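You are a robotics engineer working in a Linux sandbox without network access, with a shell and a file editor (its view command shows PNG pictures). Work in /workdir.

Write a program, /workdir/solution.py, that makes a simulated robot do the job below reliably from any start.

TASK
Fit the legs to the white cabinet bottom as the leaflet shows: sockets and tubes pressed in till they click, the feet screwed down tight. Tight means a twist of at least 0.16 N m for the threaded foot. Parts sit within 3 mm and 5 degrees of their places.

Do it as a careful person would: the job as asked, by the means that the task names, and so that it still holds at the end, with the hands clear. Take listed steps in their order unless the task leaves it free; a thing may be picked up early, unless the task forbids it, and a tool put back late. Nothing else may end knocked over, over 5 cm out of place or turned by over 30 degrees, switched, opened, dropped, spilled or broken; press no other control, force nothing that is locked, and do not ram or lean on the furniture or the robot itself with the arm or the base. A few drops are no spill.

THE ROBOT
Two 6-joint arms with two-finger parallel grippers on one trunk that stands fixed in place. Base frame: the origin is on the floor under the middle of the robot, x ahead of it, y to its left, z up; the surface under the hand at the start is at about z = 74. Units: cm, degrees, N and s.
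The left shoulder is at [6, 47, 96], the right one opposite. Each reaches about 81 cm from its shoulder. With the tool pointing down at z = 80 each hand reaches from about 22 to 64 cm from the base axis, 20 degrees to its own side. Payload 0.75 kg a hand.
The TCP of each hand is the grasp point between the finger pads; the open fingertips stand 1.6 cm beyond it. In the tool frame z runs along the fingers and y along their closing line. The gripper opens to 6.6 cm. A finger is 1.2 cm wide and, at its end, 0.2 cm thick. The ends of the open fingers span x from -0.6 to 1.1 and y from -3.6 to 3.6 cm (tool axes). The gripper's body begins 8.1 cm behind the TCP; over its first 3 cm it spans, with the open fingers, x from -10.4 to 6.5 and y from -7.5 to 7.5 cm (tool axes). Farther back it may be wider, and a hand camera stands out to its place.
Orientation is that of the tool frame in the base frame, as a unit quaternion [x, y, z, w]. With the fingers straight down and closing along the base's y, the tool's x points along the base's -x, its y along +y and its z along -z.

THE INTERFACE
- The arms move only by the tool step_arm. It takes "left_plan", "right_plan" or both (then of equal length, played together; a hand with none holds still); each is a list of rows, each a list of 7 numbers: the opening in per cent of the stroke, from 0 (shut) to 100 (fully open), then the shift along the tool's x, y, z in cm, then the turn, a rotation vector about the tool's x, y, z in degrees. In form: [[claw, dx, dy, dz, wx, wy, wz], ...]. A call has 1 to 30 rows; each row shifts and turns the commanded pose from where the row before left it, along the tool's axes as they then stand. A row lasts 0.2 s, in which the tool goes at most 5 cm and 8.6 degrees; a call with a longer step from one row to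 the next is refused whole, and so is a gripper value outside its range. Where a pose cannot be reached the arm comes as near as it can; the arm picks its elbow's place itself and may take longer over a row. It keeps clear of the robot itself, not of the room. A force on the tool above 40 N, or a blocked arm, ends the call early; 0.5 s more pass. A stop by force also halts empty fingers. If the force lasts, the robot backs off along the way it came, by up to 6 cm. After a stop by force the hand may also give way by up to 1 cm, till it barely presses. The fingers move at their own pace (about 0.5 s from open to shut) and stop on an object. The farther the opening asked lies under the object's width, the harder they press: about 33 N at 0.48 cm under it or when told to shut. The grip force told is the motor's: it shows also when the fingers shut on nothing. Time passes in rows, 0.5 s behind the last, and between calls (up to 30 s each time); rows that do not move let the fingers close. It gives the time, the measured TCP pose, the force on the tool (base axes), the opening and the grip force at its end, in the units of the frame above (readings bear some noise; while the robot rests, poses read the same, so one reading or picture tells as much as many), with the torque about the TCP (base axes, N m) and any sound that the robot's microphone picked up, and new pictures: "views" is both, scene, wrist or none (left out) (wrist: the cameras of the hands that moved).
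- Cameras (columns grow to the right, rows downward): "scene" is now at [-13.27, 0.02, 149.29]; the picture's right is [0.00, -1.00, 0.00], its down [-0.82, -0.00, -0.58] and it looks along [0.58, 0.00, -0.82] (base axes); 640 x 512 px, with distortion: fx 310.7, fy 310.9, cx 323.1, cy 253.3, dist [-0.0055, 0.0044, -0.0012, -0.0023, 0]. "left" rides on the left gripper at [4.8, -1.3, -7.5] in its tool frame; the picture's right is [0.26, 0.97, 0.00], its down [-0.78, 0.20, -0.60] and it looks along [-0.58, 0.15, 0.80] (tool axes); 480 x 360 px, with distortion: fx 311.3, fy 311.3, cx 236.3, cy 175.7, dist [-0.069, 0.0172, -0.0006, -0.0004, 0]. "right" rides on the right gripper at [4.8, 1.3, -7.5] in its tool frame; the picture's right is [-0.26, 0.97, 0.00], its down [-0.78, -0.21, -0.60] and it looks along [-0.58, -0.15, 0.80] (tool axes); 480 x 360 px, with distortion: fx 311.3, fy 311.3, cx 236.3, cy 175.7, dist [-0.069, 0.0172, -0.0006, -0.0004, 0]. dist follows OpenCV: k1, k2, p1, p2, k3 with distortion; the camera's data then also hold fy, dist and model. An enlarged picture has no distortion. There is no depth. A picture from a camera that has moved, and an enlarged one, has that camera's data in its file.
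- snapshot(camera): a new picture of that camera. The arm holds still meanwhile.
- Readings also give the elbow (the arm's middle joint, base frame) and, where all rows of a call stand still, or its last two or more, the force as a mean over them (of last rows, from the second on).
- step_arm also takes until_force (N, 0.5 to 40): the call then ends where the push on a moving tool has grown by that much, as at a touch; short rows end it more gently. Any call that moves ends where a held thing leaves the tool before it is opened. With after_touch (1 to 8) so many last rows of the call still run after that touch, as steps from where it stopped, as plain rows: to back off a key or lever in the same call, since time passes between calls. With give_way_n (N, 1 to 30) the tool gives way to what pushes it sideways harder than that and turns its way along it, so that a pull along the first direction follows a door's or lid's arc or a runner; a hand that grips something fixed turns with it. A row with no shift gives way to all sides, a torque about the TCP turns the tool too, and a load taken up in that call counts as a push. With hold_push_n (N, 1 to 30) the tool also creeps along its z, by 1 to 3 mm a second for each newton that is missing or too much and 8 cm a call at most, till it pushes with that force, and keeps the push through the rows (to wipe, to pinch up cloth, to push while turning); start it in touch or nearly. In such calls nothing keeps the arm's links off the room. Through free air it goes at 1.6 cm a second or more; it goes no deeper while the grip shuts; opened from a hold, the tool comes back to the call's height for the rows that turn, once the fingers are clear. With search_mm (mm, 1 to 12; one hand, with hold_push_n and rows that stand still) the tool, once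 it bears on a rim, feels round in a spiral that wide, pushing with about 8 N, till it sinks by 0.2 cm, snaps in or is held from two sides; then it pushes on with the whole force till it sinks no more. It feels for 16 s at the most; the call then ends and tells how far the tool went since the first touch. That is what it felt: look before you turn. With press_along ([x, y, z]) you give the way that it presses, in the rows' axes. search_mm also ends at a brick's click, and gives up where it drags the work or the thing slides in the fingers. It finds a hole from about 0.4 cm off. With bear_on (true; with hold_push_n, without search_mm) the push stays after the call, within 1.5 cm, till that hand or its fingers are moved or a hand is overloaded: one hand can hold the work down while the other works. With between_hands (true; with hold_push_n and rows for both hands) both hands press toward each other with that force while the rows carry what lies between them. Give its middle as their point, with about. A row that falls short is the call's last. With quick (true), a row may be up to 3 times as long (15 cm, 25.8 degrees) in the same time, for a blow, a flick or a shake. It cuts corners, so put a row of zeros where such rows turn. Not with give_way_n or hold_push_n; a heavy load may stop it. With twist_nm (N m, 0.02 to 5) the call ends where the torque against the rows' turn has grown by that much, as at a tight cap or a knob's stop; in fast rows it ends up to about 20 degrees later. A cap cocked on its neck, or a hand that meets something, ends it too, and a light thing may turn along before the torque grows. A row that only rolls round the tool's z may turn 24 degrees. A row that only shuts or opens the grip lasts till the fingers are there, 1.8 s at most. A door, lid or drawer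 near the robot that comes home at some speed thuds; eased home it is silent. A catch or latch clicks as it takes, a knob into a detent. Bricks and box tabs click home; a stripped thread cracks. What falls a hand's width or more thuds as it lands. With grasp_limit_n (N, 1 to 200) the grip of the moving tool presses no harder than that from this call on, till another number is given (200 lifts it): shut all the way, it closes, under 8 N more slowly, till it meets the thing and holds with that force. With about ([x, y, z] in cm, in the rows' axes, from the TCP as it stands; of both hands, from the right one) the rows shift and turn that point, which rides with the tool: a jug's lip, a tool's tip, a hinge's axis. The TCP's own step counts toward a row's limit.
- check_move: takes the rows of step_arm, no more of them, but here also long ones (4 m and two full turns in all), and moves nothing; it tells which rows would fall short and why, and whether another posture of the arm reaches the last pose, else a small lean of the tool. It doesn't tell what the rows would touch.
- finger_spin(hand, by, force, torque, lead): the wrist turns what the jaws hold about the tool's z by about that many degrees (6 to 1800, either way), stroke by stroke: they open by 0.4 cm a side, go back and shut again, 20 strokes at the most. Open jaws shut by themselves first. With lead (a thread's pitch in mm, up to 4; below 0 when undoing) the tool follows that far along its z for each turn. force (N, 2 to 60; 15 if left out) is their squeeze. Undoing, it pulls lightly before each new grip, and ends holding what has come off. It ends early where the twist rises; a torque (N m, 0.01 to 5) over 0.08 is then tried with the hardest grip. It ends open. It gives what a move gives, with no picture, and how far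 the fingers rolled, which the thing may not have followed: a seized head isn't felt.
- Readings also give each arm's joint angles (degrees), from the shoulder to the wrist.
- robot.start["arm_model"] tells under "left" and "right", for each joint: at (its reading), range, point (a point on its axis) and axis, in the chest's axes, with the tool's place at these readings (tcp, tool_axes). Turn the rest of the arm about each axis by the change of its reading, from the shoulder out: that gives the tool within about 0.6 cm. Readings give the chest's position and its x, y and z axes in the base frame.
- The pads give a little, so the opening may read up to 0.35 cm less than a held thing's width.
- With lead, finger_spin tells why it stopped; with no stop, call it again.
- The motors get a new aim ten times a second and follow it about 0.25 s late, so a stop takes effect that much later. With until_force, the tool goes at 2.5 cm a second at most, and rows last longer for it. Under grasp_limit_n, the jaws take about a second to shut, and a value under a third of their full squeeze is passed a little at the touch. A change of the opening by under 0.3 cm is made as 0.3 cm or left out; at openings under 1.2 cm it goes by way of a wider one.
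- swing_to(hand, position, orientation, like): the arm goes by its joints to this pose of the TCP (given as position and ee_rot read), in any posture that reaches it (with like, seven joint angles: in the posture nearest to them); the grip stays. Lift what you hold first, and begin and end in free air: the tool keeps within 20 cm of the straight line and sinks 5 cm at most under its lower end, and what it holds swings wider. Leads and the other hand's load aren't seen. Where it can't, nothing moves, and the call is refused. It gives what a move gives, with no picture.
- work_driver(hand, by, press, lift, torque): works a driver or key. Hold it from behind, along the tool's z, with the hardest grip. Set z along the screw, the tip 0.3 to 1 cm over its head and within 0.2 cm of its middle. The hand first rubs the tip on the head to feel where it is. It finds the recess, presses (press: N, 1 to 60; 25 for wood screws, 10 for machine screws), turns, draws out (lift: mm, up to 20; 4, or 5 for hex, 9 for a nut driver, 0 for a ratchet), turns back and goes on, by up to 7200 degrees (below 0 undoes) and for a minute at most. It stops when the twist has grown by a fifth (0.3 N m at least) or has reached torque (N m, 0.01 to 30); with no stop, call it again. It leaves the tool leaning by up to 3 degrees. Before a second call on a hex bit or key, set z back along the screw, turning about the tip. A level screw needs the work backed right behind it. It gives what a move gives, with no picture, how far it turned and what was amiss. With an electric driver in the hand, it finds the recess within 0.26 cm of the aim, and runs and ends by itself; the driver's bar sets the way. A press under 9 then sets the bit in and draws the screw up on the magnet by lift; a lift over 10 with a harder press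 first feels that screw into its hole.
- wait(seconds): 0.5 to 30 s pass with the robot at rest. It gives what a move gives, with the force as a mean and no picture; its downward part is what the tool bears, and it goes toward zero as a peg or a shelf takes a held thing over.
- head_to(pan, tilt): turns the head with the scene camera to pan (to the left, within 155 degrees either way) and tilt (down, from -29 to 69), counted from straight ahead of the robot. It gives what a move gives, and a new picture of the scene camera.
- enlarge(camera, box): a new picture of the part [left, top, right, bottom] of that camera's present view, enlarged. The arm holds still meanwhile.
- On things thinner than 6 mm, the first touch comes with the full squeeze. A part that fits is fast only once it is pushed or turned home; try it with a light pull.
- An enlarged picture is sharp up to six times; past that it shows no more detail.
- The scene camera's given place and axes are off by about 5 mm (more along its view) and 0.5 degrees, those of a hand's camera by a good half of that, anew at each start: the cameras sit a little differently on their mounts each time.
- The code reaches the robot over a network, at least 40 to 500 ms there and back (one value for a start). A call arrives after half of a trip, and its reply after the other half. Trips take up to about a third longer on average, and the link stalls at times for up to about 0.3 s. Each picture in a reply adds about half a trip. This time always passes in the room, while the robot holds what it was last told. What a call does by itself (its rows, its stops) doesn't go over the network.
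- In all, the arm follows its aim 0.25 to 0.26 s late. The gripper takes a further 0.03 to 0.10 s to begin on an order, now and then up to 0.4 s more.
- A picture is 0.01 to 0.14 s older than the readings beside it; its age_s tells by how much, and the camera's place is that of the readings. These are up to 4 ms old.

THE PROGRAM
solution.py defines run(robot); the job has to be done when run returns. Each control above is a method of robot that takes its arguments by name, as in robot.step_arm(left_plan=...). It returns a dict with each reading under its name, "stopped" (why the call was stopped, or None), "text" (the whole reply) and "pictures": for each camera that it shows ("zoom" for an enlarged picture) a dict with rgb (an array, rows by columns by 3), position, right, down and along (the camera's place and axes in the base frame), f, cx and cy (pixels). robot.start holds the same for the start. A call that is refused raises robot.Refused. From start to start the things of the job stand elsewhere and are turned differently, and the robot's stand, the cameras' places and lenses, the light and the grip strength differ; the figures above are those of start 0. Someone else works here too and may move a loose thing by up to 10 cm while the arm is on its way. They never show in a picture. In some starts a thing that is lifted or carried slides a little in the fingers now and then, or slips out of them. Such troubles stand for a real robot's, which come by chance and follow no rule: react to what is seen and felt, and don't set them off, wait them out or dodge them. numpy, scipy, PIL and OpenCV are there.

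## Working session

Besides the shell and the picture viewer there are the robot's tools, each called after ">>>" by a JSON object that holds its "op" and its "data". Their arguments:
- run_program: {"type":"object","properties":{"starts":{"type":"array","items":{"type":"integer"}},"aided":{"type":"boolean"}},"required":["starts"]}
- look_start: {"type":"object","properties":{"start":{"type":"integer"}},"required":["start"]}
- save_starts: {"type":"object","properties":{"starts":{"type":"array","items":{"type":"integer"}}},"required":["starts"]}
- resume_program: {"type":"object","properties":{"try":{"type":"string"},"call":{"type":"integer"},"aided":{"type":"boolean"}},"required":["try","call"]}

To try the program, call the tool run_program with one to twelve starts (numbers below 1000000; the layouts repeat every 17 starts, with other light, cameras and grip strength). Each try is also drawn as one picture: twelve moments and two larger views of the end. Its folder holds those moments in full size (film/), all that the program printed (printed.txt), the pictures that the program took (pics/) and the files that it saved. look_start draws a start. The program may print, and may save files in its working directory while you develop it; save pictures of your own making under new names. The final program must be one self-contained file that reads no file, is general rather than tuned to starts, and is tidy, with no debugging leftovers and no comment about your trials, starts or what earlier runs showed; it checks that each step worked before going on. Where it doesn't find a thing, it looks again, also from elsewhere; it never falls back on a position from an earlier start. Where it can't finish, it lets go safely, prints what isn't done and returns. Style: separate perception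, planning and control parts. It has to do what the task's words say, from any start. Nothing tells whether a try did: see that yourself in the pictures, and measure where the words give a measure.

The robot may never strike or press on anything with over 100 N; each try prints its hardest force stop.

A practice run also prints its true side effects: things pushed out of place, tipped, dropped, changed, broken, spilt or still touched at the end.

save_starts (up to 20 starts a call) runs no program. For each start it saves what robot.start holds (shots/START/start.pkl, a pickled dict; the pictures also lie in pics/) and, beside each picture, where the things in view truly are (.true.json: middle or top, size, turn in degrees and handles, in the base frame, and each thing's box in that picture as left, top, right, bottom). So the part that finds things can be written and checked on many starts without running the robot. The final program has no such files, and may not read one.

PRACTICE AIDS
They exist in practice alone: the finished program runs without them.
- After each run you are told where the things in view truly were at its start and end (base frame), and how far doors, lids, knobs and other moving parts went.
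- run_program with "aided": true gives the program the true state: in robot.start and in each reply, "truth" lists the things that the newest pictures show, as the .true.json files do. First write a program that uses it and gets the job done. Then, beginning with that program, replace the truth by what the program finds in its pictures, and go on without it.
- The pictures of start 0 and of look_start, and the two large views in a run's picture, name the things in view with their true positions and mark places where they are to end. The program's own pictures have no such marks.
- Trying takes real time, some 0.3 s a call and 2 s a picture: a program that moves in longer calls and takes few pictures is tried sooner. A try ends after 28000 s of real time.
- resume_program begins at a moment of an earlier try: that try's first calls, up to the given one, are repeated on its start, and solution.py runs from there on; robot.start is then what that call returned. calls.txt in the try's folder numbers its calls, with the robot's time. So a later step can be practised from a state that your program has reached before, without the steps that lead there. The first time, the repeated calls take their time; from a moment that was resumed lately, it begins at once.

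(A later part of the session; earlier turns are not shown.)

```bash
cd /workdir; cat src/50_arm.py src/60_moves.py | head -330
```

```text
# ======================================================================================
# Control: one arm
# ======================================================================================

STIFFNESS = np.array([43, 265, 227, 10, 37, 10.4])      # of the joints, N m a radian


class Setback(Exception):
    """A step did not work, and the table has to be looked at again."""


def lag(q, way):
    """How far the motors' aim stands from joints that have come to rest moving that way (-1 to 1)."""
    a = np.radians(q)
    upper, fore = np.sin(a[1] + 0.196), np.sin(a[1] + a[2])
    hand = fore * np.cos(a[4]) + np.cos(a[1] + a[2]) * np.sin(a[4]) * np.cos(a[3])
    rising = np.array([0.16, -0.43 * upper, 0.11, 0.23, 0.23 - 0.22 * hand, 0.28])
    falling = np.array([-0.17, -0.27 - 1.54 * upper - 1.33 * fore - 0.29 * hand, -0.82, -0.18,
                        -0.25 - 0.13 * hand, -0.21])
    return (rising + falling) / 2 + way * (rising - falling) / 2


class Arm:
    """One arm. `q` is what its joints read, `aim` is what its motors have been told, and `load` is the part
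    that it holds, in the tool's frame."""

    def __init__(self, robot, name):
        self.robot, self.name = robot, name
        start = robot.start
        self.kin = Kinematics(start["arm_model"][name], np.array(start["chest position"]))
        self.opening, self.load = STROKE, None
        self.clicked = self.popped = False      # what has been heard
        self.adrift = True      # whether the aim is known only roughly
        self.note(start)
        self.cal = Calibration(self.kin, inverse(self.told) @ Picture.of(start["pictures"][name]).camera)
        self.aim = self.q + lag(self.q, 0)

    def note(self, reply):
        def read(key):
            return np.array(reply[f"{self.name}_{key}"], float)

        self.told = pose(Rotation.from_quat(read("ee_rot")).as_matrix(), read("position"))
        self.force, self.torque, self.gap = read("force"), read("wrist_torque"), float(read("finger_gap"))
        coarse = read("joint angles")[[0, 1, 3, 4, 5, 6]]
        slopes = self.kin.jacobian(coarse) * np.r_[[np.pi / 180] * 3, [1] * 3][:, None]
        weights = 1 / np.r_[[0.01] * 3, [0.04] * 3]
        self.q = coarse + np.linalg.lstsq(np.vstack([slopes * weights[:, None], np.eye(6) / 0.03]),
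                                          np.r_[offset(self.kin.tool(coarse), self.told) * weights, np.zeros(6)],
                                          rcond=None)[0]
        self.clicked |= any(word in str(reply.get("heard")) for word in ("snap", "click"))
        self.popped |= "pop" in str(reply.get("heard"))
        if reply.get("heard") or reply.get("stopped"): say("   !", reply.get("heard"), reply.get("stopped"))  #DEV
        return reply

    @property
    def tool(self):
        return self.cal.tool(self.q)

    @property
    def carried(self):
        return part(self.load.kind, self.tool @ self.load.pose)

    def grips(self, kind):
        return abs(self.gap - kind.width) < 0.6

    def send(self, aims, opening=None, **options):
        """Plays these aims, one a row; tells why the call was stopped, if it was."""
        self.opening = self.opening if opening is None else opening
        claw = float(np.clip(100 * self.opening / STROKE, 0, 100))
        aims = self.divided(aims)
        for k in range(0, len(aims), 30):
            poses = self.kin.tool(np.vstack([self.aim, aims[k:k + 30]]))
            rows = [[claw, *step[:3, 3].tolist(), *rotvec_of(step).tolist()] for step in inverse(poses[:-1]) @ poses[1:]]
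            self.reply = self.note(self.robot.step_arm(**{f"{self.name}_plan": rows}, **options))
            if self.reply["stopped"]:
                self.aim, self.adrift = self.q.copy(), True
                return self.reply["stopped"]
            if any(key.startswith(f"{self.name} hand out of reach") for key in self.reply):
                self.aim, self.adrift = self.q + lag(self.q, 0), True
                return "it cannot take that pose"
            self.aim = aims[k:k + 30][-1]
        return None

    def divided(self, aims):
        """The aims with more of them wherever a step is too long for one row."""
        aims = np.vstack([self.aim, aims])
        poses = self.kin.tool(aims)
        steps = inverse(poses[:-1]) @ poses[1:]
        parts = (np.maximum(length(steps[:, :3, 3]) / 4.5, length(rotvec_of(steps)) / 8.0)).astype(int) + 1
        return np.vstack([np.linspace(a, b, n + 1)[1:] for a, b, n in zip(aims, aims[1:], parts)])

    def look(self):
        self.send([self.aim], views="wrist")
        picture = Picture.of(self.reply["pictures"][self.name])
        picture.camera = self.cal.camera(self.q)
        return picture

    def anchor(self):
        """In free air: gives the motors their aim outright, where a stop has left it uncertain."""
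        aim = self.q + lag(self.q, 0)
        T = self.kin.tool(aim)
        self.note(self.robot.swing_to(hand=self.name, position=T[:3, 3].tolist(),
                                      orientation=Rotation.from_matrix(T[:3, :3]).as_quat().tolist(),
                                      like=np.insert(aim, 2, 0).tolist()))
        self.aim, self.adrift = aim, False

    def follow(self, path, opening=None, pace=1.0, **options):
        """Goes through these joint postures, leading each joint by what its friction needs."""
        path = np.vstack([self.q, path])
        poses = self.kin.tool(path)
        steps = inverse(poses[:-1]) @ poses[1:]
        cost = np.max([length(steps[:, :3, 3]) / 2.5, length(rotvec_of(steps)) / 6.0,
                       np.abs(np.diff(path, axis=0)).max(1) / 10.0], axis=0) / pace
        along = np.r_[0, np.cumsum(cost + 1e-6)]
        marks = np.linspace(0, along[-1], int(along[-1]) + 2)
        path = np.array([np.interp(marks, along, joint) for joint in path.T]).T
        middle = lag(self.q, 0)
        way = ((self.aim - self.q - middle) / (lag(self.q, 1) - middle)).clip(-1, 1)
        aims = []
        for before, q in zip(path, path[1:]):
            way = (way + (q - before) / 0.15).clip(-1, 1)
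            if not aims:
                taut = self.q + lag(self.q, way)
                aims += list(np.linspace(self.aim, taut, int(np.abs(taut - self.aim).max() / 1.3) + 1)[1:])
            aims.append(q + lag(q, way))
        return self.send(aims, opening, **options)

    def line(self, T, **options):
        """Moves the tool straight to this pose, or as far toward it as the arm goes."""
        d = offset(self.tool, T)
        n = int(max(length(d[:3]) / 0.5, length(d[3:]) / 4)) + 1
        path = [self.q]
        for k in range(1, n + 1):
            q = self.cal.joints(nudge(self.tool, d * k / n))
            if not (np.abs(q - path[-1]).max() < 20 and np.all((q > self.kin.low) & (q < self.kin.high))):
                break
            path.append(q)
        return self.follow(path[1:] or path, **options)

    def grip(self, opening, **options):
        return self.send([self.aim] * 3, opening, **options)

    def lead(self, point, push, twist=0.0):
        """How far beyond the joints the aim must lie for the tool to push down at this point and twist clockwise."""
        slopes = self.kin.jacobian(self.q + self.cal.x[:6], apply(inverse(self.cal.foot()), point))
        return -np.degrees((slopes[2] * push / 100 + slopes[5] * twist) / STIFFNESS)

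    def slack(self, motion):
        """The aim at which the arm, where it stands, is just about to begin this motion of the tool."""
        way = (self.cal.joints(nudge(self.tool, np.array(motion, float))) - self.q) / 0.15
        return self.q + lag(self.q, np.nan_to_num(way).clip(-1, 1))
# ======================================================================================
# Control: the steps of the work
# ======================================================================================

PARKED = np.array([-25.0, -16.0, 110.0, 0.0, 86.0, 0.0])
DOWN = (0, 0, -0.5, 0, 0, 0)
THREAD = 0.4            # cm a turn
DOWN_WITHIN = 0.2       # a foot that is seen so near to its seat may be at its thread's end
RUNNING = 0.16          # N m: the most that the wrist reads while a foot turns freely
TIGHT = RUNNING + 0.17

# Where a part is tried till it goes in, from its place as it is seen: how far, and which way.
TRIES = [(0, 0), (0, 0), (0.15, 0), (0.15, 120), (0.15, 240), (0, 0), (0.15, 60), (0.15, 180), (0.15, 300),
         (0.3, 30), (0.3, 150), (0.3, 270)]


def up(T, height):
    return shift(0, 0, height) @ T


class Fitter:
    """Picks parts up, puts them down, and makes them fast."""

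    def __init__(self, eyes, planner):
        self.eyes, self.planner, self.world = eyes, planner, planner.world

    # ---- getting about

    def check(self, arm, stopped):
        if arm.load and not arm.grips(arm.load.kind):
            kind, arm.load = arm.load.kind, None
            raise Setback(f"the {kind.name} slipped out of the {arm.name} hand")
        if stopped:
            raise Setback(f"the {arm.name} arm was stopped: {stopped}")

    def travel(self, arm, goal, opening=None):
        """Goes through free air to this posture."""
        if not np.isfinite(goal).all():
            raise Setback(f"a pose is out of the {arm.name} arm's reach")
        balls = hand_balls(STROKE)
        if arm.load:
            corners = arm.load.corners[::2]
            balls = np.vstack([hand_balls(arm.load.kind.width), np.c_[corners, np.zeros(len(corners))]])
        if arm.adrift:
            arm.line(up(arm.tool, 3), pace=0.4)
            arm.anchor()
        for k, leg in enumerate(self.planner.way(arm, goal, balls)):
            self.check(arm, arm.follow(leg, opening if k else None, pace=1.0 if arm.load else 1.2))
        if opening not in (None, arm.opening):
            arm.grip(opening)

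    def move(self, arm, tool, pace=0.5):
        self.check(arm, arm.line(tool, pace=pace))

    def retreat(self, arm, tool, pace=0.5):
        """Moves away from the work, and more slowly if the joints' friction sets off a stop."""
        self.check(arm, arm.line(tool, pace=pace) and arm.line(tool, pace=0.15))

    def park(self, arm):
        if arm.adrift or np.abs(arm.q - PARKED).max() > 4:
            self.travel(arm, PARKED)
            arm.anchor()

    def let_go(self, arm, opening):
        """Opens the hand, a little at first so that the part comes to rest, and draws it back."""
        arm.load = None
        arm.grip(min(arm.gap + 0.6, STROKE), grasp_limit_n=200)
        arm.grip(max(opening, arm.opening))
        self.retreat(arm, backed(arm.tool))

    # ---- picking up

    def roll(self, pick):
        """Rolls a lying tube aside between the fingertips."""
        arm, tool = pick.arm, self.planner.straddle(pick.arm, pick.thing)
        if tool is None:
            self.planner.failed.append(pick.tool)
            raise Setback("the tube cannot be reached")
        self.travel(arm, arm.cal.joints(up(tool, 3)), CAGE)
        self.move(arm, up(tool, 1))
        self.move(arm, tool, 0.2)
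        say("   straddle", offset(tool, arm.tool))  #DEV
        self.move(arm, shift(pick.roll + 0.3 * unit(pick.roll)) @ tool, 0.1)
        say("   rolled", offset(tool, arm.tool), "wanted", pick.roll)  #DEV
        self.retreat(arm, up(arm.tool, 3))
        rolled = pick.thing.moved(np.r_[pick.roll, 0, 0, 0])
        self.world.parts[self.world.parts.index(pick.thing)] = rolled
        return rolled

    def close_on(self, pick):
        """From just over a part: comes down round it and shuts the hand."""
        arm = pick.arm
        stopped = arm.line(backed(pick.tool, 3.5), opening=pick.opening, pace=0.6) or arm.line(pick.tool, pace=0.3)
        if not stopped and length(offset(pick.tool, arm.tool)[:3]) > 0.3:
            stopped = arm.line(shift(offset(arm.tool, pick.tool)[:3].clip(-0.3, 0.3)) @ pick.tool, pace=0.3)
        say("   at grasp", offset(pick.tool, arm.tool), "F", arm.force)  #DEV
        arrived = not stopped and (inverse(arm.tool) @ pick.tool)[2, 3] < 0.5
        if not arrived or arm.grip(0, grasp_limit_n=200) or not arm.grips(pick.thing.kind):
            self.planner.failed.append(pick.tool)
            arm.grip(pick.opening)
            self.retreat(arm, backed(arm.tool))
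            raise Setback(f"the {arm.name} hand did not get hold of the {pick.thing.kind.name}")

    def lift(self, pick):
        """Lifts the gripped part; but sets it back if it stood in a site and the panel comes along."""
        arm, start = pick.arm, pick.arm.tool
        arm.load = part(pick.thing.kind, inverse(pick.grasp))
        self.world.parts.remove(pick.thing)
        self.retreat(arm, up(start, LIFT))
        picture = arm.look()
        self.eyes.load(arm, picture)
        if not all(self.eyes.panel(arm, picture, site, lately=True) for site in self.world.sites_near(pick.thing, 2.5)):
            self.planner.failed.append(start)
            self.retreat(arm, start, 0.2)
            self.let_go(arm, pick.opening)
            raise Setback(f"the {pick.thing.kind.name} does not come free of the panel")

    def pick_up(self, route):
        pick, arm = route.pick, route.pick.arm
        onward, rolls = {arm: route.onward[arm]}, 0
        for _ in range(5):
            self.travel(arm, arm.cal.joints(backed(pick.tool)), pick.opening)
            seen = self.eyes.part(arm, pick.thing)
            if seen is None or seen.kind is not pick.thing.kind:
                raise Setback(f"the {pick.thing.kind.name} is not where it was seen")
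            before, pick = pick, self.planner.best_pick([seen], onward, near=pick.tool)
            say(f"   pick cost {pick.cost:.1f} lean {lean(pick.tool):.0f} roll {pick.roll} opening {pick.opening:.1f}")  #DEV
            if not np.isfinite(pick.cost):
                break
            if pick.roll.any() and rolls < 2:
                pick, rolls = replace(pick, thing=self.roll(pick), roll=np.zeros(3)), rolls + 1
            elif length(offset(before.tool, pick.tool)[:3]) < 2.5 and turning(before.tool, pick.tool) < 22:
                pick = replace(pick, roll=np.zeros(3))
                self.close_on(pick)
                self.lift(pick)
                return arm
        self.planner.failed.append(route.pick.tool)
        raise Setback(f"no grasp was found for the {pick.thing.kind.name}")

    # ---- putting down

    def put_down(self, arm, place):
        """Sets the part down for a new grasp."""
        kind = arm.load.kind
        self.travel(arm, arm.cal.joints(up(place.pose @ inverse(arm.load.pose), LIFT)))
        self.eyes.load(arm, arm.look())
        tool = aligned(place.pose, arm.carried) @ inverse(arm.load.pose)
        self.move(arm, up(tool, 1.2))
        self.move(arm, up(tool, -0.25), 0.2)
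        say("   put", offset(tool, arm.tool), "F", arm.force)  #DEV
        self.world.staged = part(kind, place.pose)
        self.world.parts.append(self.world.staged)
        self.let_go(arm, place.opening)

    # ---- putting in

    def sight_site(self, arm, target):
        """Brings the part near its site, so that the camera sees both; tells how it can be put in there."""
        kind, site = arm.load.kind, target.site

        def best_place():
            return self.planner.best_place(arm, kind, arm.load.pose, [self.planner.site_target(kind, site)])

        for _ in range(3):
            place = best_place()
            if not np.isfinite(place.cost):
                return place
            tool = place.pose @ inverse(arm.load.pose)
            self.travel(arm, arm.cal.joints(self.planner.beside(arm, up(tool, kind.entry + HOVER))))
            picture = arm.look()
            if self.eyes.load(arm, picture) and self.eyes.panel(arm, picture, site):
                return best_place()
            self.travel(arm, self.planner.aside(arm))
            self.eyes.survey(parts=False)
            if length(self.world.seat(site, kind)[:3, 3] - place.pose[:3, 3]) < 1.2:
                self.planner.failed.append(tool)
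        raise Setback(f"the {kind.name}'s place was not found")

    def close_in(self, arm, tool, height, bias):
```

```bash
cd /workdir; cat src/50_arm.py src/60_moves.py | tail -n +331
```

```text
        """Lets the load down in short steps till it hangs at this height over where it is with this tool pose;
        tells by how much the aim has to be off for that, or None if something is in the way."""
        def miss():
            return ((arm.tool - tool) @ arm.load.pose)[:3, 3]

        for _ in range(9):
            over = miss()[2] - height
            if over < 0.16:
                break
            if over > 0.8 and bias[2] < -0.4:
                return None
            wanted = height + over * (0.55 if length(miss()[:2]) < 0.1 or over > 0.6 else 0.75) - 0.05
            self.move(arm, shift(bias) @ up(tool, wanted), 0.15)
            bias = bias - 0.6 * (miss() - wanted * UP).clip(-0.25, 0.25)
            say("     down", miss(), "bias", bias)  #DEV
        return bias

    def insert(self, arm, place):
        """Feels the part into its place, where it then lies loose."""
        kind, site, bias = arm.load.kind, place.target.site, np.zeros(3)
        depth, tool = kind.entry - kind.play, place.pose @ inverse(arm.load.pose)

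        def miss():
            return arm.carried.pose[:3, 3] - self.world.seat(site, kind)[:3, 3]

        self.travel(arm, arm.cal.joints(up(tool, kind.entry + 1.5)))
        self.world.handled = site
        for distance, way in TRIES:
            picture = arm.look()
            self.eyes.load(arm, picture)
            if not self.eyes.panel(arm, picture, site, lately=True):
                raise Setback("the panel is not where it was seen")
            tool = aligned(self.world.seat(site, kind), arm.carried) @ inverse(arm.load.pose)
            tool = shift(distance * turn("z", way)[:3, 0]) @ tool
            bias = self.close_in(arm, tool, kind.entry, bias * (1, 1, 0))
            if bias is None:
                self.world.pending = site
                self.retreat(arm, up(arm.tool, 2))
                break
            say("   near", miss())  #DEV
            self.move(arm, shift(bias) @ up(tool, kind.entry - min(0.65, depth + 0.25)), 0.12)
            say("   probe", miss(), "F", arm.force)  #DEV
            if miss()[2] < kind.entry - min(0.28, 0.6 * depth):
                if miss()[2] > kind.play + 0.15:
                    self.move(arm, up(arm.tool, kind.play - miss()[2] - 0.1), 0.2)
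                say("   in", miss(), "F", arm.force)  #DEV
                if self.eyes.panel(arm, arm.look(), site, lately=True) and length(miss()[:2]) < 0.6:
                    return
            self.retreat(arm, up(arm.tool, kind.entry + 1.1 - miss()[2]), 0.3)
            if arm.adrift:
                arm.anchor()
        self.planner.failed.append(tool)
        raise Setback(f"the {kind.name} did not go in")

    def press(self, arm, site):
        """Presses the held part straight down, harder and harder, till it clicks; tells the greatest force."""
        point, rest, hardest = apply(self.world.panel.pose, (*site, 0)), arm.slack(DOWN), 0.0
        for push in (6, 12, 17, 21, 25, 28, 31, 34, 37, 41, 46, 52):
            stopped = arm.clicked or arm.send([rest + arm.lead(point, push)] * 2)
            hardest = max(hardest, arm.force[2])
            say(f"   press {push}", arm.tool[:3, 3] - point, "F", arm.force)  #DEV
            if stopped or arm.clicked:
                break
        arm.send([arm.slack((0,) * 6) + arm.lead(point, 3)] * 2)
        return hardest

    def gauge(self, arm, site, kind, lately=False):
        """How high over its seat the part stands that the hand sees in this site; None if none stands in it."""
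        picture = arm.look()
        if not self.eyes.panel(arm, picture, site, lately):
            raise Setback("the panel is not where it was seen")
        height = self.eyes.height(arm, picture, site, kind)
        if height is None and kind not in self.world.legs[site]:
            self.eyes.stray(arm, site, kind)
        return height

    def inspect(self, arm, goal, opening, site, kind):
        """Brings one hand over a site, and gauges the part there."""
        for other in self.planner.arms:
            if other is not arm:
                self.park(other)
        self.travel(arm, arm.cal.joints(goal), opening)
        return self.gauge(arm, site, kind)

    def look_into(self, site, kind):
        """The most upright grasp of the part that stands in this site, with the hand over it; None if none does."""
        pick = self.planner.top_hold(kind, site)
        if not np.isfinite(pick.cost):
            raise Setback(f"the {kind.name}'s place cannot be reached")
        height = self.inspect(pick.arm, backed(pick.tool), pick.opening, site, kind)
        if height is None:
            return None
        return replace(pick, thing=part(kind, up(self.world.seat(site, kind), np.clip(height, 0, kind.entry))))

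    def take_hold(self, site, kind):
        pick = self.look_into(site, kind)
        if pick is None:
            raise Setback(f"the {kind.name} is not in its place")
        self.close_on(pick)
        self.world.handled = site
        return pick

    def slide_panel(self, arm, site, place):
        """Slides the panel, which the hand holds by a leg, to where `place` tells. The leg can turn in the grip,
        so the hand looks at the panel after each pass."""
        world = self.world
        world.handled = site
        for _ in range(4):
            grip, goal = inverse(world.panel.pose) @ arm.tool, place(arm)
            if length(apply(goal, PANEL.corners) - world.panel.corners).max() < 1.6:
                break
            say("   goal", offset(world.panel.pose, goal))  #DEV
            stopped = arm.line(goal @ grip, pace=0.35)
            say("   slide", offset(goal @ grip, arm.tool), "F", arm.force)  #DEV
            arm.send([arm.slack((0,) * 6)] * 2)
            world.panel = world.panel.moved(level(offset(world.panel.pose, arm.tool @ inverse(grip))[[0, 1, 5]]))
            if stopped or not self.eyes.panel(arm, arm.look(), site):
                break
        world.bench = world.panel.pose

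    # ---- screwing

    def tighten(self, arm, axis):
        """Leans into the thread with a firm grip; True once the foot stands against a twist that makes it tight."""
        arm.send([arm.aim] * 3, 0, grasp_limit_n=200)
        held, felt = False, [0.0]
        for twist in (0.25, 0.35, 0.45, 0.45) * arm.grips(FOOT):
            before = arm.tool
            arm.send([arm.slack((0, 0, -0.05, 0, 0, -2)) + arm.lead(axis, 6, twist)] * 3)
            gone = -offset(before, arm.tool)[5]
            say(f"   tighten gone {gone:.2f} torque {arm.torque} F {arm.force} moved {offset(before, arm.tool)[:3]}")  #DEV
            felt.append(arm.torque[2])
            held = felt[-1] > TIGHT and (gone < 0.8 or felt[-2] > TIGHT)
            if held or arm.adrift or (len(felt) > 2 and max(felt) < RUNNING):
                break
        if not arm.adrift:
            arm.send([arm.slack((0,) * 6)] * 2)
        return held

    def stroke(self, arm, tools, heights):
        """Turns the foot through these tool poses with a grip that slips before anything is forced;
        tells through how many it went, and whether it came to the thread's end."""
        path = arm.cal.joints(tools)
        arm.send([arm.aim] * 6, 0, grasp_limit_n=9)
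        if not arm.grips(FOOT):
            return 0, False
        for k in range(0, len(path) - 1, 20):
            low = heights[k:k + 21].min() < DOWN_WITHIN
            stopped = arm.follow(path[k + 1:k + 21], **({"twist_nm": 0.2} if low else {}))
            say(f"   turn {k} miss {offset(tools[min(k + 20, len(path) - 1)], arm.tool)} torque {arm.torque} F {arm.force}")  #DEV
            if stopped or (low and arm.torque[2] > 0.2):
                return k + np.argmin(turning(arm.tool, tools[k:k + 21])), True
        return len(path) - 1, heights[0] < DOWN_WITHIN

    def screw(self, site):
        """Screws down the foot that lies in the tube at this site, and sees after each stroke how far it has come."""
        arm, sweep = self.planner.strokes(self.world.seat(site, FOOT))
        if arm is None:
            raise Setback("the foot cannot be reached")
        over = [backed(up(self.world.seat(site, FOOT), FOOT.play) @ sweep[0], d) for d in (3, 2, 1, 0)]
        goal = next((tool for tool in over if np.isfinite(strain(arm, tool))), over[-1])
        height = self.inspect(arm, goal, STROKE, site, FOOT)
        self.world.handled = site
        turned, ended = 0, False
        while height is not None and turned < 2200:
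            seat = self.world.seat(site, FOOT)
            heights = (min(height, FOOT.play) - THREAD * SWEEP_STEP * np.arange(len(sweep)) / 360).clip(min=0)
            tools = np.array([up(seat, z) for z in heights]) @ sweep
            self.move(arm, tools[0], 0.3)
            if not (ended and height < DOWN_WITHIN):
                gone, ended = self.stroke(arm, tools, heights)
            elif self.tighten(arm, seat[:3, 3]):
                return self.let_go(arm, STROKE)
            else:
                gone, ended = 0, False
            turned += max(gone * SWEEP_STEP, 40)
            say(f"   stroke {gone * SWEEP_STEP} total {turned}")  #DEV
            arm.grip(STROKE, grasp_limit_n=200)
            back = up(seat, heights[0] + 0.8) @ sweep[gone::-1]
            self.check(arm, arm.follow(arm.cal.joints(back), pace=1.3))
            if arm.adrift:
                arm.anchor()
            height = self.gauge(arm, site, FOOT, lately=True)
        self.retreat(arm, backed(arm.tool))
        raise Setback("the foot is not in its place" if height is None else "the foot does not get tight")
```

```bash
cd /workdir; cat src/00_base.py src/10_shape.py src/15_things.py src/17_hand.py
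```

```text
import itertools
from collections import Counter
from dataclasses import dataclass, field, replace
from functools import cache, cached_property

import cv2
import numpy as np
from scipy.ndimage import gaussian_filter1d
from scipy.optimize import least_squares
from scipy.spatial import ConvexHull
from scipy.spatial.transform import Rotation

# ======================================================================================
# Geometry
# ======================================================================================

UP = np.array([0.0, 0.0, 1.0])


def unit(v):
    v = np.asarray(v, float)
    return v / np.maximum(np.linalg.norm(v, axis=-1, keepdims=True), 1e-12)


def pose(R=None, p=None):
    T = np.eye(4)
    if R is not None:
        T[:3, :3] = R
    if p is not None:
        T[:3, 3] = p
    return T


def shift(x, y=None, z=None):
    return pose(p=x if y is None else (x, y, z))


def turn(axis, degrees):
    """Rotation(s) about the x, y or z axis as 4 x 4 matrices."""
    a = np.radians(np.asarray(degrees, float))
    i, j = {"x": (1, 2), "y": (2, 0), "z": (0, 1)}[axis]
    T = np.broadcast_to(np.eye(4), a.shape + (4, 4)).copy()
    T[..., i, i] = T[..., j, j] = np.cos(a)
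    T[..., j, i], T[..., i, j] = np.sin(a), -np.sin(a)
    return T


def inverse(T):
    out = np.zeros_like(T)
    out[..., :3, :3] = np.swapaxes(T[..., :3, :3], -1, -2)
    out[..., :3, 3] = -np.einsum("...ij,...j->...i", out[..., :3, :3], T[..., :3, 3])
    out[..., 3, 3] = 1
    return out


def apply(T, points):
    points = np.asarray(points, float)
    if T.ndim == 2:
        return points @ T[:3, :3].T + T[:3, 3]
    return points @ np.swapaxes(T[..., :3, :3], -1, -2) + T[..., None, :3, 3]


def spin(rotvec):
    """Rotation matrix of a rotation vector in degrees."""
    return cv2.Rodrigues(np.radians(np.asarray(rotvec, float)))[0]


def rotvec_of(R):
    return Rotation.from_matrix(R[..., :3, :3]).as_rotvec(degrees=True)


def nudge(T, d):
    """T shifted by d[:3] and turned about its own origin by d[3:], both in the outer axes."""
    return pose(spin(d[3:6]) @ T[:3, :3], T[:3, 3] + d[:3])


def offset(A, B):
    """The nudge that takes A to B."""
    return np.r_[B[:3, 3] - A[:3, 3], rotvec_of(B[:3, :3] @ A[:3, :3].T)]


def turning(A, B):
    """The angle between the axes of two poses."""
    return np.degrees(np.arccos(((np.sum(A[..., :3, :3] * B[..., :3, :3], (-1, -2)) - 1) / 2).clip(-1, 1)))


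def angle(a, b):
    return np.degrees(np.arccos(np.clip(np.sum(unit(a) * unit(b), axis=-1), -1, 1)))


def wrap(degrees, period=360.0):
    return (degrees + period / 2) % period - period / 2


def heading(v):
    return np.degrees(np.arctan2(v[..., 1], v[..., 0]))


def length(v):
    return np.linalg.norm(v, axis=-1)


def excess(x, limit, scale):
    return (np.maximum(x - limit, 0) / scale) ** 2


class Kinematics:
    """Closed-form kinematics of one arm, with the link sizes that the robot reports."""

    def __init__(self, model, chest):
        six = [0, 1, 3, 4, 5, 6]
        points, at = np.array(model["point"])[six], np.array(model["at"])[six]
        self.side = float(np.sign(model["axis"][0][2]))
        self.shoulder = points[1] + chest
        self.upper = length(points[2] - points[1])
        self.fore = length(points[4] - points[2])
        self.hand = length(np.array(model["tcp"]) - points[4])
        upper = points[2] - points[1]
        outward = upper[0] * np.cos(np.radians(at[0])) + upper[1] * np.sin(np.radians(self.side * at[0]))
        self.crook = np.degrees(np.arctan2(outward, upper[2])) - at[1]
        self.low, self.high = np.array(model["range"])[six].T

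    def frames(self, q):
        """Frames after each joint, and last the tool's."""
        q = np.moveaxis(np.asarray(q, float), -1, 0)
        waist = shift(self.shoulder) @ turn("z", self.side * q[0])
        upper = waist @ turn("y", q[1] + self.crook)
        fore = upper @ shift(0, 0, self.upper) @ turn("y", q[2] - self.crook)
        roll = fore @ turn("z", self.side * q[3])
        wrist = roll @ shift(0, 0, self.fore) @ turn("y", q[4])
        hand = wrist @ turn("z", self.side * q[5])
        return waist, upper, fore, roll, wrist, hand, hand @ shift(0, 0, self.hand)

    def tool(self, q):
        return self.frames(q)[-1]

    def axes(self, q):
        frames = self.frames(q)
        signs = (self.side, 1, 1, self.side, 1, self.side)
        axes = np.array([s * F[:3, k] for F, k, s in zip(frames, (2, 1, 1, 2, 1, 2), signs)])
        return axes, np.array([F[:3, 3] for F in frames[:6]]), frames

    def jacobian(self, q, point=None):
        """Shift (cm) of the point and turn (radians) of the tool for a radian of each joint."""
        axes, origins, frames = self.axes(q)
        point = frames[-1][:3, 3] if point is None else point
        return np.vstack([np.cross(axes, point - origins).T, axes.T])

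    def joints(self, T):
        """Elbow-up joint angles for tool poses; not a number where they are out of reach."""
        wrist = T[..., :3, 3] - self.hand * T[..., :3, 2] - self.shoulder
        out, span = length(wrist[..., :2]), length(wrist)
        with np.errstate(invalid="ignore"):
            bend = np.arccos((span ** 2 - self.upper ** 2 - self.fore ** 2) / (2 * self.upper * self.fore))
        lean = np.arctan2(out, wrist[..., 2]) - np.arctan2(self.fore * np.sin(bend),
                                                           self.upper + self.fore * np.cos(bend))
        yaw = heading(wrist)
        M = inverse(turn("z", yaw) @ turn("y", np.degrees(lean + bend))) @ T
        q = [self.side * yaw, np.degrees(lean) - self.crook, np.degrees(bend) + self.crook,
             self.side * np.degrees(np.arctan2(M[..., 1, 2], M[..., 0, 2])),
             np.degrees(np.arccos(np.clip(M[..., 2, 2], -1, 1))),
             self.side * np.degrees(np.arctan2(M[..., 2, 1], -M[..., 2, 0]))]
        return np.stack(q, axis=-1)


# ======================================================================================
# Shapes
# ======================================================================================


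class Round:
    """An upright cylinder, bored from above down to `floor` if `bore` is given."""

    def __init__(self, radius, low, high, bore=0.0, floor=0.0, at=(0.0, 0.0)):
        self.radius, self.low, self.high, self.bore, self.floor = radius, low, high, bore, floor
        self.at = np.array(at, float)

    def _span(self, start, way, radius, low, high):
        p, d = start[:, :2] - self.at, way[:, :2]
        a, b = np.sum(d * d, 1) + 1e-12, np.sum(p * d, 1)
        root = np.sqrt(np.maximum(b * b - a * (np.sum(p * p, 1) - radius ** 2), 0))
        rise = np.where(np.abs(way[:, 2]) < 1e-9, 1e-9, way[:, 2])
        t0, t1 = (low - start[:, 2]) / rise, (high - start[:, 2]) / rise
        return (np.maximum(np.maximum((-b - root) / a, np.minimum(t0, t1)), 0),
                np.minimum(np.minimum((-b + root) / a, np.maximum(t0, t1)), 1))

    def blocks(self, start, way, grow):
        enter, leave = self._span(start, way, self.radius + grow, self.low - grow, self.high + grow)
        inside = leave - enter
        if self.bore:
            a, b = self._span(start, way, self.bore - grow, self.floor + grow, self.high + 1)
            inside = inside - np.maximum(np.minimum(leave, b) - np.maximum(enter, a), 0)
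        return inside > 1e-7

    def distance(self, points):
        out = length(points[..., :2] - self.at) - self.radius
        along = np.abs(points[..., 2] - (self.low + self.high) / 2) - (self.high - self.low) / 2
        return np.hypot(np.maximum(out, 0), np.maximum(along, 0)) + np.minimum(np.maximum(out, along), 0)

    def corners(self):
        a = np.linspace(0, 2 * np.pi, 24, endpoint=False)
        ring = self.at + self.radius * np.c_[np.cos(a), np.sin(a)]
        return np.vstack([np.c_[ring, np.full(24, z)] for z in (self.low, self.high)])


class Block:
    """The convex hull of some points."""

    def __init__(self, points):
        self.points = np.array(points, float)
        self.planes = np.unique(ConvexHull(self.points).equations.round(5) + 0.0, axis=0)

    @classmethod
    def box(cls, xs, ys, zs):
        return cls(list(itertools.product(xs, ys, zs)))

    def blocks(self, start, way, grow):
        outside = start @ self.planes[:, :3].T + self.planes[:, 3] - grow
        rate = way @ self.planes[:, :3].T
        t = -outside / np.where(np.abs(rate) < 1e-9, 1e-9, rate)
        return np.where(rate > -1e-9, t, 1).min(1).clip(max=1) > np.where(rate <= -1e-9, t, 0).max(1)

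    def distance(self, points):
        return (points @ self.planes[:, :3].T + self.planes[:, 3]).max(-1)

    def corners(self):
        return self.points


class Shape:
    """A thing's solids, and the edges by which it is recognised, in its own frame.

    lines: pairs of points; rings: (x, y, z, radius); walls, whose outline shows: (x, y, radius, low, high).
    """

    def __init__(self, solids, lines=(), rings=(), walls=()):
        self.solids, self.lines, self.rings, self.walls = solids, list(lines), list(rings), list(walls)
        self.corners = np.vstack([s.corners() for s in solids])

    def hides(self, points, eye, grow=-0.02):
        hidden = np.zeros(len(points), bool)
        for solid in self.solids:
            hidden |= solid.blocks(points, eye - points, grow)
        return hidden

    def distance(self, points):
        return np.min([s.distance(points) for s in self.solids], axis=0)

    def edges(self, eye, step):
        """Points on the edges that can be seen from the eye, and the edges' directions there."""
        lines = list(self.lines)
        for x, y, radius, low, high in self.walls:
            to_eye = eye[:2] - (x, y)
            if length(to_eye) > 1.2 * radius:
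                a = np.arctan2(to_eye[1], to_eye[0]) + np.array([1, -1]) * np.arccos(radius / length(to_eye))
                lines += [((u, v, low), (u, v, high)) for u, v in (x, y) + radius * np.c_[np.cos(a), np.sin(a)]]
        points, ways = [], []
        for a, b in np.array(lines, float).reshape(-1, 2, 3):
            n = max(int(length(b - a) / step), 1)
            points.append(a + (np.arange(n)[:, None] + 0.5) / n * (b - a))
            ways.append(np.tile(unit(b - a), (n, 1)))
        for x, y, z, radius in self.rings:
            a = np.linspace(0, 2 * np.pi, max(int(2 * np.pi * radius / step), 14), endpoint=False)
            points.append(np.c_[x + radius * np.cos(a), y + radius * np.sin(a), np.full(len(a), z)])
            ways.append(np.c_[-np.sin(a), np.cos(a), np.zeros(len(a))])
        points, ways = np.vstack(points), np.vstack(ways)
        seen = ~self.hides(points, eye) & (length(np.cross(ways, unit(points - eye))) > 0.3)
        return points[seen], ways[seen]


def outline(x, y, z):
    corners = [(x, y, z), (-x, y, z), (-x, -y, z), (x, -y, z)]
    return list(zip(corners, corners[1:] + corners[:1]))


def slab(x, y, thickness, holes):
    """A drilled board; its frame lies in the middle of its top face."""
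    uprights = [((u, v, 0), (u, v, -thickness)) for u in (x, -x) for v in (y, -y)]
    return Shape([Block.box((-x, x), (-y, y), (-thickness, 0))],
                 outline(x, y, 0) + outline(x, y, -thickness) + uprights,
                 [(u, v, 0, radius) for u, v, radius in holes])

# ======================================================================================
# The things of the job (cm)
# ======================================================================================

TABLE = 74.0
PANEL_THICKNESS, BOARD_THICKNESS = 1.8, 2.7
SITES = [(x, y) for x in (-9.0, 9.0) for y in (-7.8, 7.8)]
PEG_SPREAD = 2.6

PANEL = slab(14, 12, PANEL_THICKNESS, [(x + s * PEG_SPREAD, y, 0.49) for x, y in SITES for s in (-1, 1)])
BOARD = slab(10, 13, BOARD_THICKNESS, [])


def socket_shape():
    lines = outline(3.32, 2.12, 0.5)
    lines += [((-3.32, y, z), (3.32, y, z)) for y in (-2.3, 2.3) for z in (0.18, 0.32)]
    lines += [((x, -2.12, z), (x, 2.12, z)) for x in (-3.5, 3.5) for z in (0.18, 0.32)]
    lines += [((s * 2.1, y, 1.5), (s * 3.32, y, 0.5)) for s in (-1, 1) for y in (-0.1, 0.1)]
    plate = Block([(s * x, t * y, z) for s in (-1, 1) for t in (-1, 1)
                   for x, y, z in ((3.32, 2.12, 0), (3.5, 2.3, 0.18), (3.5, 2.3, 0.32), (3.32, 2.12, 0.5))])
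    ribs = [Block([(s * x, y, z) for y in (-0.1, 0.1) for x, z in ((2.0, 0.5), (2.0, 1.55), (3.32, 0.5))])
            for s in (-1, 1)]
    pegs = [Round(0.45, -1.2, 0, at=(s * PEG_SPREAD, 0)) for s in (-1, 1)]
    return Shape([Round(2.1, 0.5, 2.7, 1.87, 0.5), plate] + ribs + pegs, lines,
                 [(0, 0, 2.7, 2.1), (0, 0, 2.7, 1.87), (0, 0, 0.5, 2.1)],
                 [(0, 0, 2.1, 0.5, 2.7)] + [(s * PEG_SPREAD, 0, 0.45, -1.1, 0) for s in (-1, 1)])


def tube_shape():
    rings = ((8, 1.71), (8, 1.45), (5.78, 1.42), (2.71, 1.9), (2.5, 1.9), (0.2, 1.71), (0, 1.46))
    return Shape([Round(1.71, 0.2, 8, 1.45, 5.75), Round(1.46, 0, 0.2), Round(1.9, 2.5, 2.71)], [],
                 [(0, 0, z, r) for z, r in rings],
                 [(0, 0, 1.71, 0.2, 2.5), (0, 0, 1.71, 2.71, 8)])


def foot_shape():
    rings = ((1.5, 2.37), (1.35, 2.5), (0.14, 2.5), (0, 2.36), (0, 1.36), (-1.5, 1.18))
    return Shape([Round(2.5, 0.14, 1.35), Round(2.36, 0, 1.5), Round(1.36, -1.3, 0), Round(1.18, -1.5, 0)], [],
                 [(0, 0, z, r) for z, r in rings], [(0, 0, 2.5, 0.14, 1.35), (0, 0, 1.36, -1.3, 0)])


@dataclass(eq=False)
class Kind:
    """A kind of part. Its z is its axis, pointing up when it is fitted; its first solid is where it is held."""
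    name: str
    shape: Shape
    tones: tuple        # its least and greatest brightness, as against the table's
    rests: list         # the ways it can lie, as turns about its x and its y
    holds: tuple        # heights on its axis at which it can be pinched
    seat: float         # its height over the panel when fitted
    sunk: float         # how deep its origin stands in its hole in a board
    entry: float        # its height over its seat as it begins to go in
    play: float         # its height over its seat when it lies in its place but is not yet fast
    lying: float        # its tilt when it lies on its side
    slant: float        # the most that the hand may lean while putting it in
    round: bool = True

    @property
    def width(self):
        return 2 * self.shape.solids[0].radius

    @cached_property
    def middle(self):
        return (self.shape.corners.min(0) + self.shape.corners.max(0)) / 2

    @cached_property
    def inner(self):
        """Points spread through the part."""
        corners = self.shape.corners
        points = np.random.default_rng(0).uniform(corners.min(0), corners.max(0), (600, 3))
        return points[self.shape.distance(points) < 0][:70]

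    @cached_property
    def attitudes(self):
        """Its ways of lying, at every heading."""
        found = []
        for about_x, about_y in self.rests:
            span = 360 if about_x % 180 or about_y else 15 if self.round else 180
            found += [turn("z", yaw) @ turn("x", about_x) @ turn("y", about_y) for yaw in range(0, span, 15)]
        return found

    def at(self, middle, attitude):
        return Thing(self.shape, shift(middle) @ pose(attitude[:3, :3]) @ shift(-self.middle), self)


SOCKET = Kind("socket", socket_shape(), (0.0, 0.7),
              [(0, 0), (0, 15), (15, 0), (31, 0), (60, 0), (94, 0), (180, 0), (0, 70), (0, 118)],
              (1.8, 2.5), seat=0.0, sunk=0.0, entry=1.2, play=0.2, lying=94, slant=36, round=False)
TUBE = Kind("tube", tube_shape(), (0.2, 2.0), [(0, 0), (92, 0), (180, 0)],
            (6.3, 7.2, 4.4), seat=0.5, sunk=1.8, entry=2.2, play=0.1, lying=92, slant=52)
FOOT = Kind("foot", foot_shape(), (0.0, 1.3), [(0, 0), (22, 0), (51, 0), (90, 0), (180, 0)],
            (0.85, 1.25), seat=8.5, sunk=0.0, entry=1.5, play=1.2, lying=51, slant=48)
KINDS = (SOCKET, TUBE, FOOT)


@dataclass(eq=False)
class Thing:
    shape: Shape
    pose: np.ndarray
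    kind: Kind = None

    @property
    def middle(self):
        return apply(self.pose, self.kind.middle) if self.kind else self.pose[:3, 3]

    @cached_property
    def corners(self):
        return apply(self.pose, self.shape.corners)

    @property
    def tilt(self):
        return angle(self.pose[:3, 2], UP)

    def moved(self, d):
        """The thing nudged about its middle."""
        about = shift(self.middle)
        return Thing(self.shape, nudge(about, d) @ inverse(about) @ self.pose, self.kind)

    def flipped(self):
        """The part the other way up, with its body where it was."""
        body = self.shape.solids[0]
        return part(self.kind, self.pose @ shift(0, 0, body.low + body.high) @ turn("x", 180))

    def covers(self, point, margin=0.0):
        """Whether the point lies over this slab."""
        return np.all(np.abs(apply(inverse(self.pose), point)[..., :2]) < self.shape.corners.max(0)[:2] + margin, -1)

    def distance(self, points):
        return self.shape.distance(apply(inverse(self.pose), points))


def part(kind, T):
    return Thing(kind.shape, T, kind)


@dataclass
class Table:
    edges: list

    def inside(self, points):
        """How far these points lie inside the table's edges."""
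        return np.min([limit - points @ normal for normal, limit in self.edges], axis=0)


@dataclass
class World:
    """What is known of the table. `legs` holds, for each site on the panel, the parts that are fast there."""
    table: Table
    leaflet: list
    panel: Thing
    boards: list
    home: np.ndarray                    # where the panel belongs
    bench: np.ndarray                   # where it was slid to for the work
    parts: list = field(default_factory=list)
    legs: dict = field(default_factory=lambda: {site: [] for site in SITES})
    pending: tuple = None               # the site whose next part lies in its place but is not yet fast
    handled: tuple = (0.0, 0.0)         # the site at which the panel was last worked on
    staged: Thing = None                # the part that was last set down for a new grasp

    def panel_seen(self, panel):
        """Takes the panel's new pose. Where someone else has moved it, that is where it belongs."""
        spot = (*self.handled, 0)
        if length(apply(panel.pose, spot) - apply(self.panel.pose, spot)) > 2.5:
            self.home = nudge(self.home, level(offset(self.panel.pose, panel.pose)[[0, 1, 5]]))
        self.panel = panel

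    @property
    def slabs(self):
        return [self.panel] + self.boards

    def seat(self, site, kind):
        return self.panel.pose @ shift(*site, kind.seat)

    def in_site(self, thing, site):
        """Whether the part stands in this site, fast or not."""
        miss = (inverse(self.seat(site, thing.kind)) @ thing.pose)[:3, 3]
        return length(miss[:2]) < 0.5 and miss[2] < thing.kind.play + 0.7 and thing.tilt < 8

    def sites_near(self, thing, within):
        return [site for site in SITES if length((thing.middle - apply(self.panel.pose, (*site, 0)))[:2]) < within]

    def near(self, site, within):
        """The loose parts that lie so near to this site."""
        return [p for p in self.parts if site in self.sites_near(p, within)]

    def next_kind(self, site):
        return KINDS[len(self.legs[site])]

    def fitted(self):
        return [part(kind, self.seat(site, kind)) for site, kinds in self.legs.items() for kind in kinds]

    def placed(self):
        """The pending part, if there is one, as high and as low as it may stand."""
        kinds = [self.next_kind(self.pending)] if self.pending else []
        return [part(k, self.seat(self.pending, k) @ shift(0, 0, z)) for k in kinds for z in (0, k.play)]

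    def perched(self):
        """The loose parts that lie on a leg."""
        return [p for p in self.parts if p.corners[:, 2].min() > self.panel.middle[2] + 0.3
                and any(length((p.middle - leg.middle)[:2]) < 3.5 for leg in self.fitted())]

    def things(self, *but):
        return self.slabs + self.leaflet + self.fitted() + self.placed() + [p for p in self.parts if p not in but]

    def loose(self, kind):
        return [p for p in self.parts if p.kind is kind]

    def missing(self, kind):
        return sum(kind not in kinds for kinds in self.legs.values())

    def open_sites(self, kind):
        return [site for site, kinds in self.legs.items() if len(kinds) == KINDS.index(kind)]
# ======================================================================================
# The hand (tool frame, cm)
# ======================================================================================

STROKE = 6.6
PINCH = np.array([0.2, 0.0, 0.7])       # where a part's axis is held between the pads

# A finger's sections: z, least and greatest x, and how far its two faces lie outside the gap.
FINGER = np.array([(1.55, -0.35, 0.85, 0.0, 0.18), (-1.0, -1.25, 1.35, 0.05, 1.33), (-3.5, -2.15, 1.9, 0.45, 2.45),
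                   (-4.8, -2.7, 2.8, 0.6, 2.8), (-7.0, -2.7, 2.8, 0.6, 2.8)])

# Balls that hold the rail, the camera, the motor's housing and the wrist, with room to spare: x, y, z, radius.
BODY = np.array([(x, y, -8.7, 2.3) for x in (-2.0, 1.4) for y in (-6.2, -3, 0, 3, 6.2)]
                + [(4.9, y, -8.1, 2.1) for y in (-1.3, 1.3)] + [(3.5, 0, -11, 3.2)]
                + [(x, 0, z, 3.2) for x in (-5.5, -9.0) for z in (-11.2, -13)]
                + [(0, 0, z, 4.8) for z in (-13, -16.5, -20)])

# The robot's deck and shoulders (base frame), from which its arms keep away by themselves, with room to spare.
ROBOT = [Thing(Shape([solid]), np.eye(4)) for solid in (
    Block.box((-30, 19), (-80, 80), (0, 86)), Round(13, 0, 102, at=(6, 47)), Round(13, 0, 102, at=(6, -47)))]


def finger_points(gap, side, heights):
    sections = np.array([np.interp(heights, FINGER[::-1, 0], column[::-1]) for column in FINGER.T]).T
    return np.array([(x, side * (gap / 2 + y), z) for z, low, high, inner, outer in sections
                     for x in (low, (low + high) / 2, high) for y in (inner, outer)])


def fingers(gap, tool):
    return [Thing(Shape([Block(finger_points(gap, side, FINGER[:, 0]))]), tool) for side in (-1, 1)]


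@cache
def hand_balls(gap):
    points = np.vstack([finger_points(gap, side, (1.55, 0.9, 0.2, -0.7, -1.9, -3.3, -4.8, -6.5)) for side in (-1, 1)])
    return np.vstack([np.c_[points, np.zeros(len(points))], BODY])


def room(poses, balls, things, floor=TABLE, within=3.0):
    """For each pose, the least distance of the balls that ride on it from the table and the things."""
    points = apply(poses, balls[:, :3]).reshape(-1, 3)
    radii = np.resize(balls[:, 3], len(points))
    gaps = points[:, 2] - floor - radii
    low, high = (points - radii[:, None] - within).T.copy(), (points + radii[:, None] + within).T.copy()
    for thing in things:
        least, most = thing.corners.min(0), thing.corners.max(0)
        near = np.flatnonzero((low[1] < most[1]) & (high[1] > least[1]) & (low[2] < most[2])
                              & (low[0] < most[0]) & (high[0] > least[0]))
        gaps[near] = np.minimum(gaps[near], thing.distance(points[near]) - radii[near])
    return gaps.reshape(poses.shape[:-2] + (len(balls),)).min(-1).clip(max=within)
```

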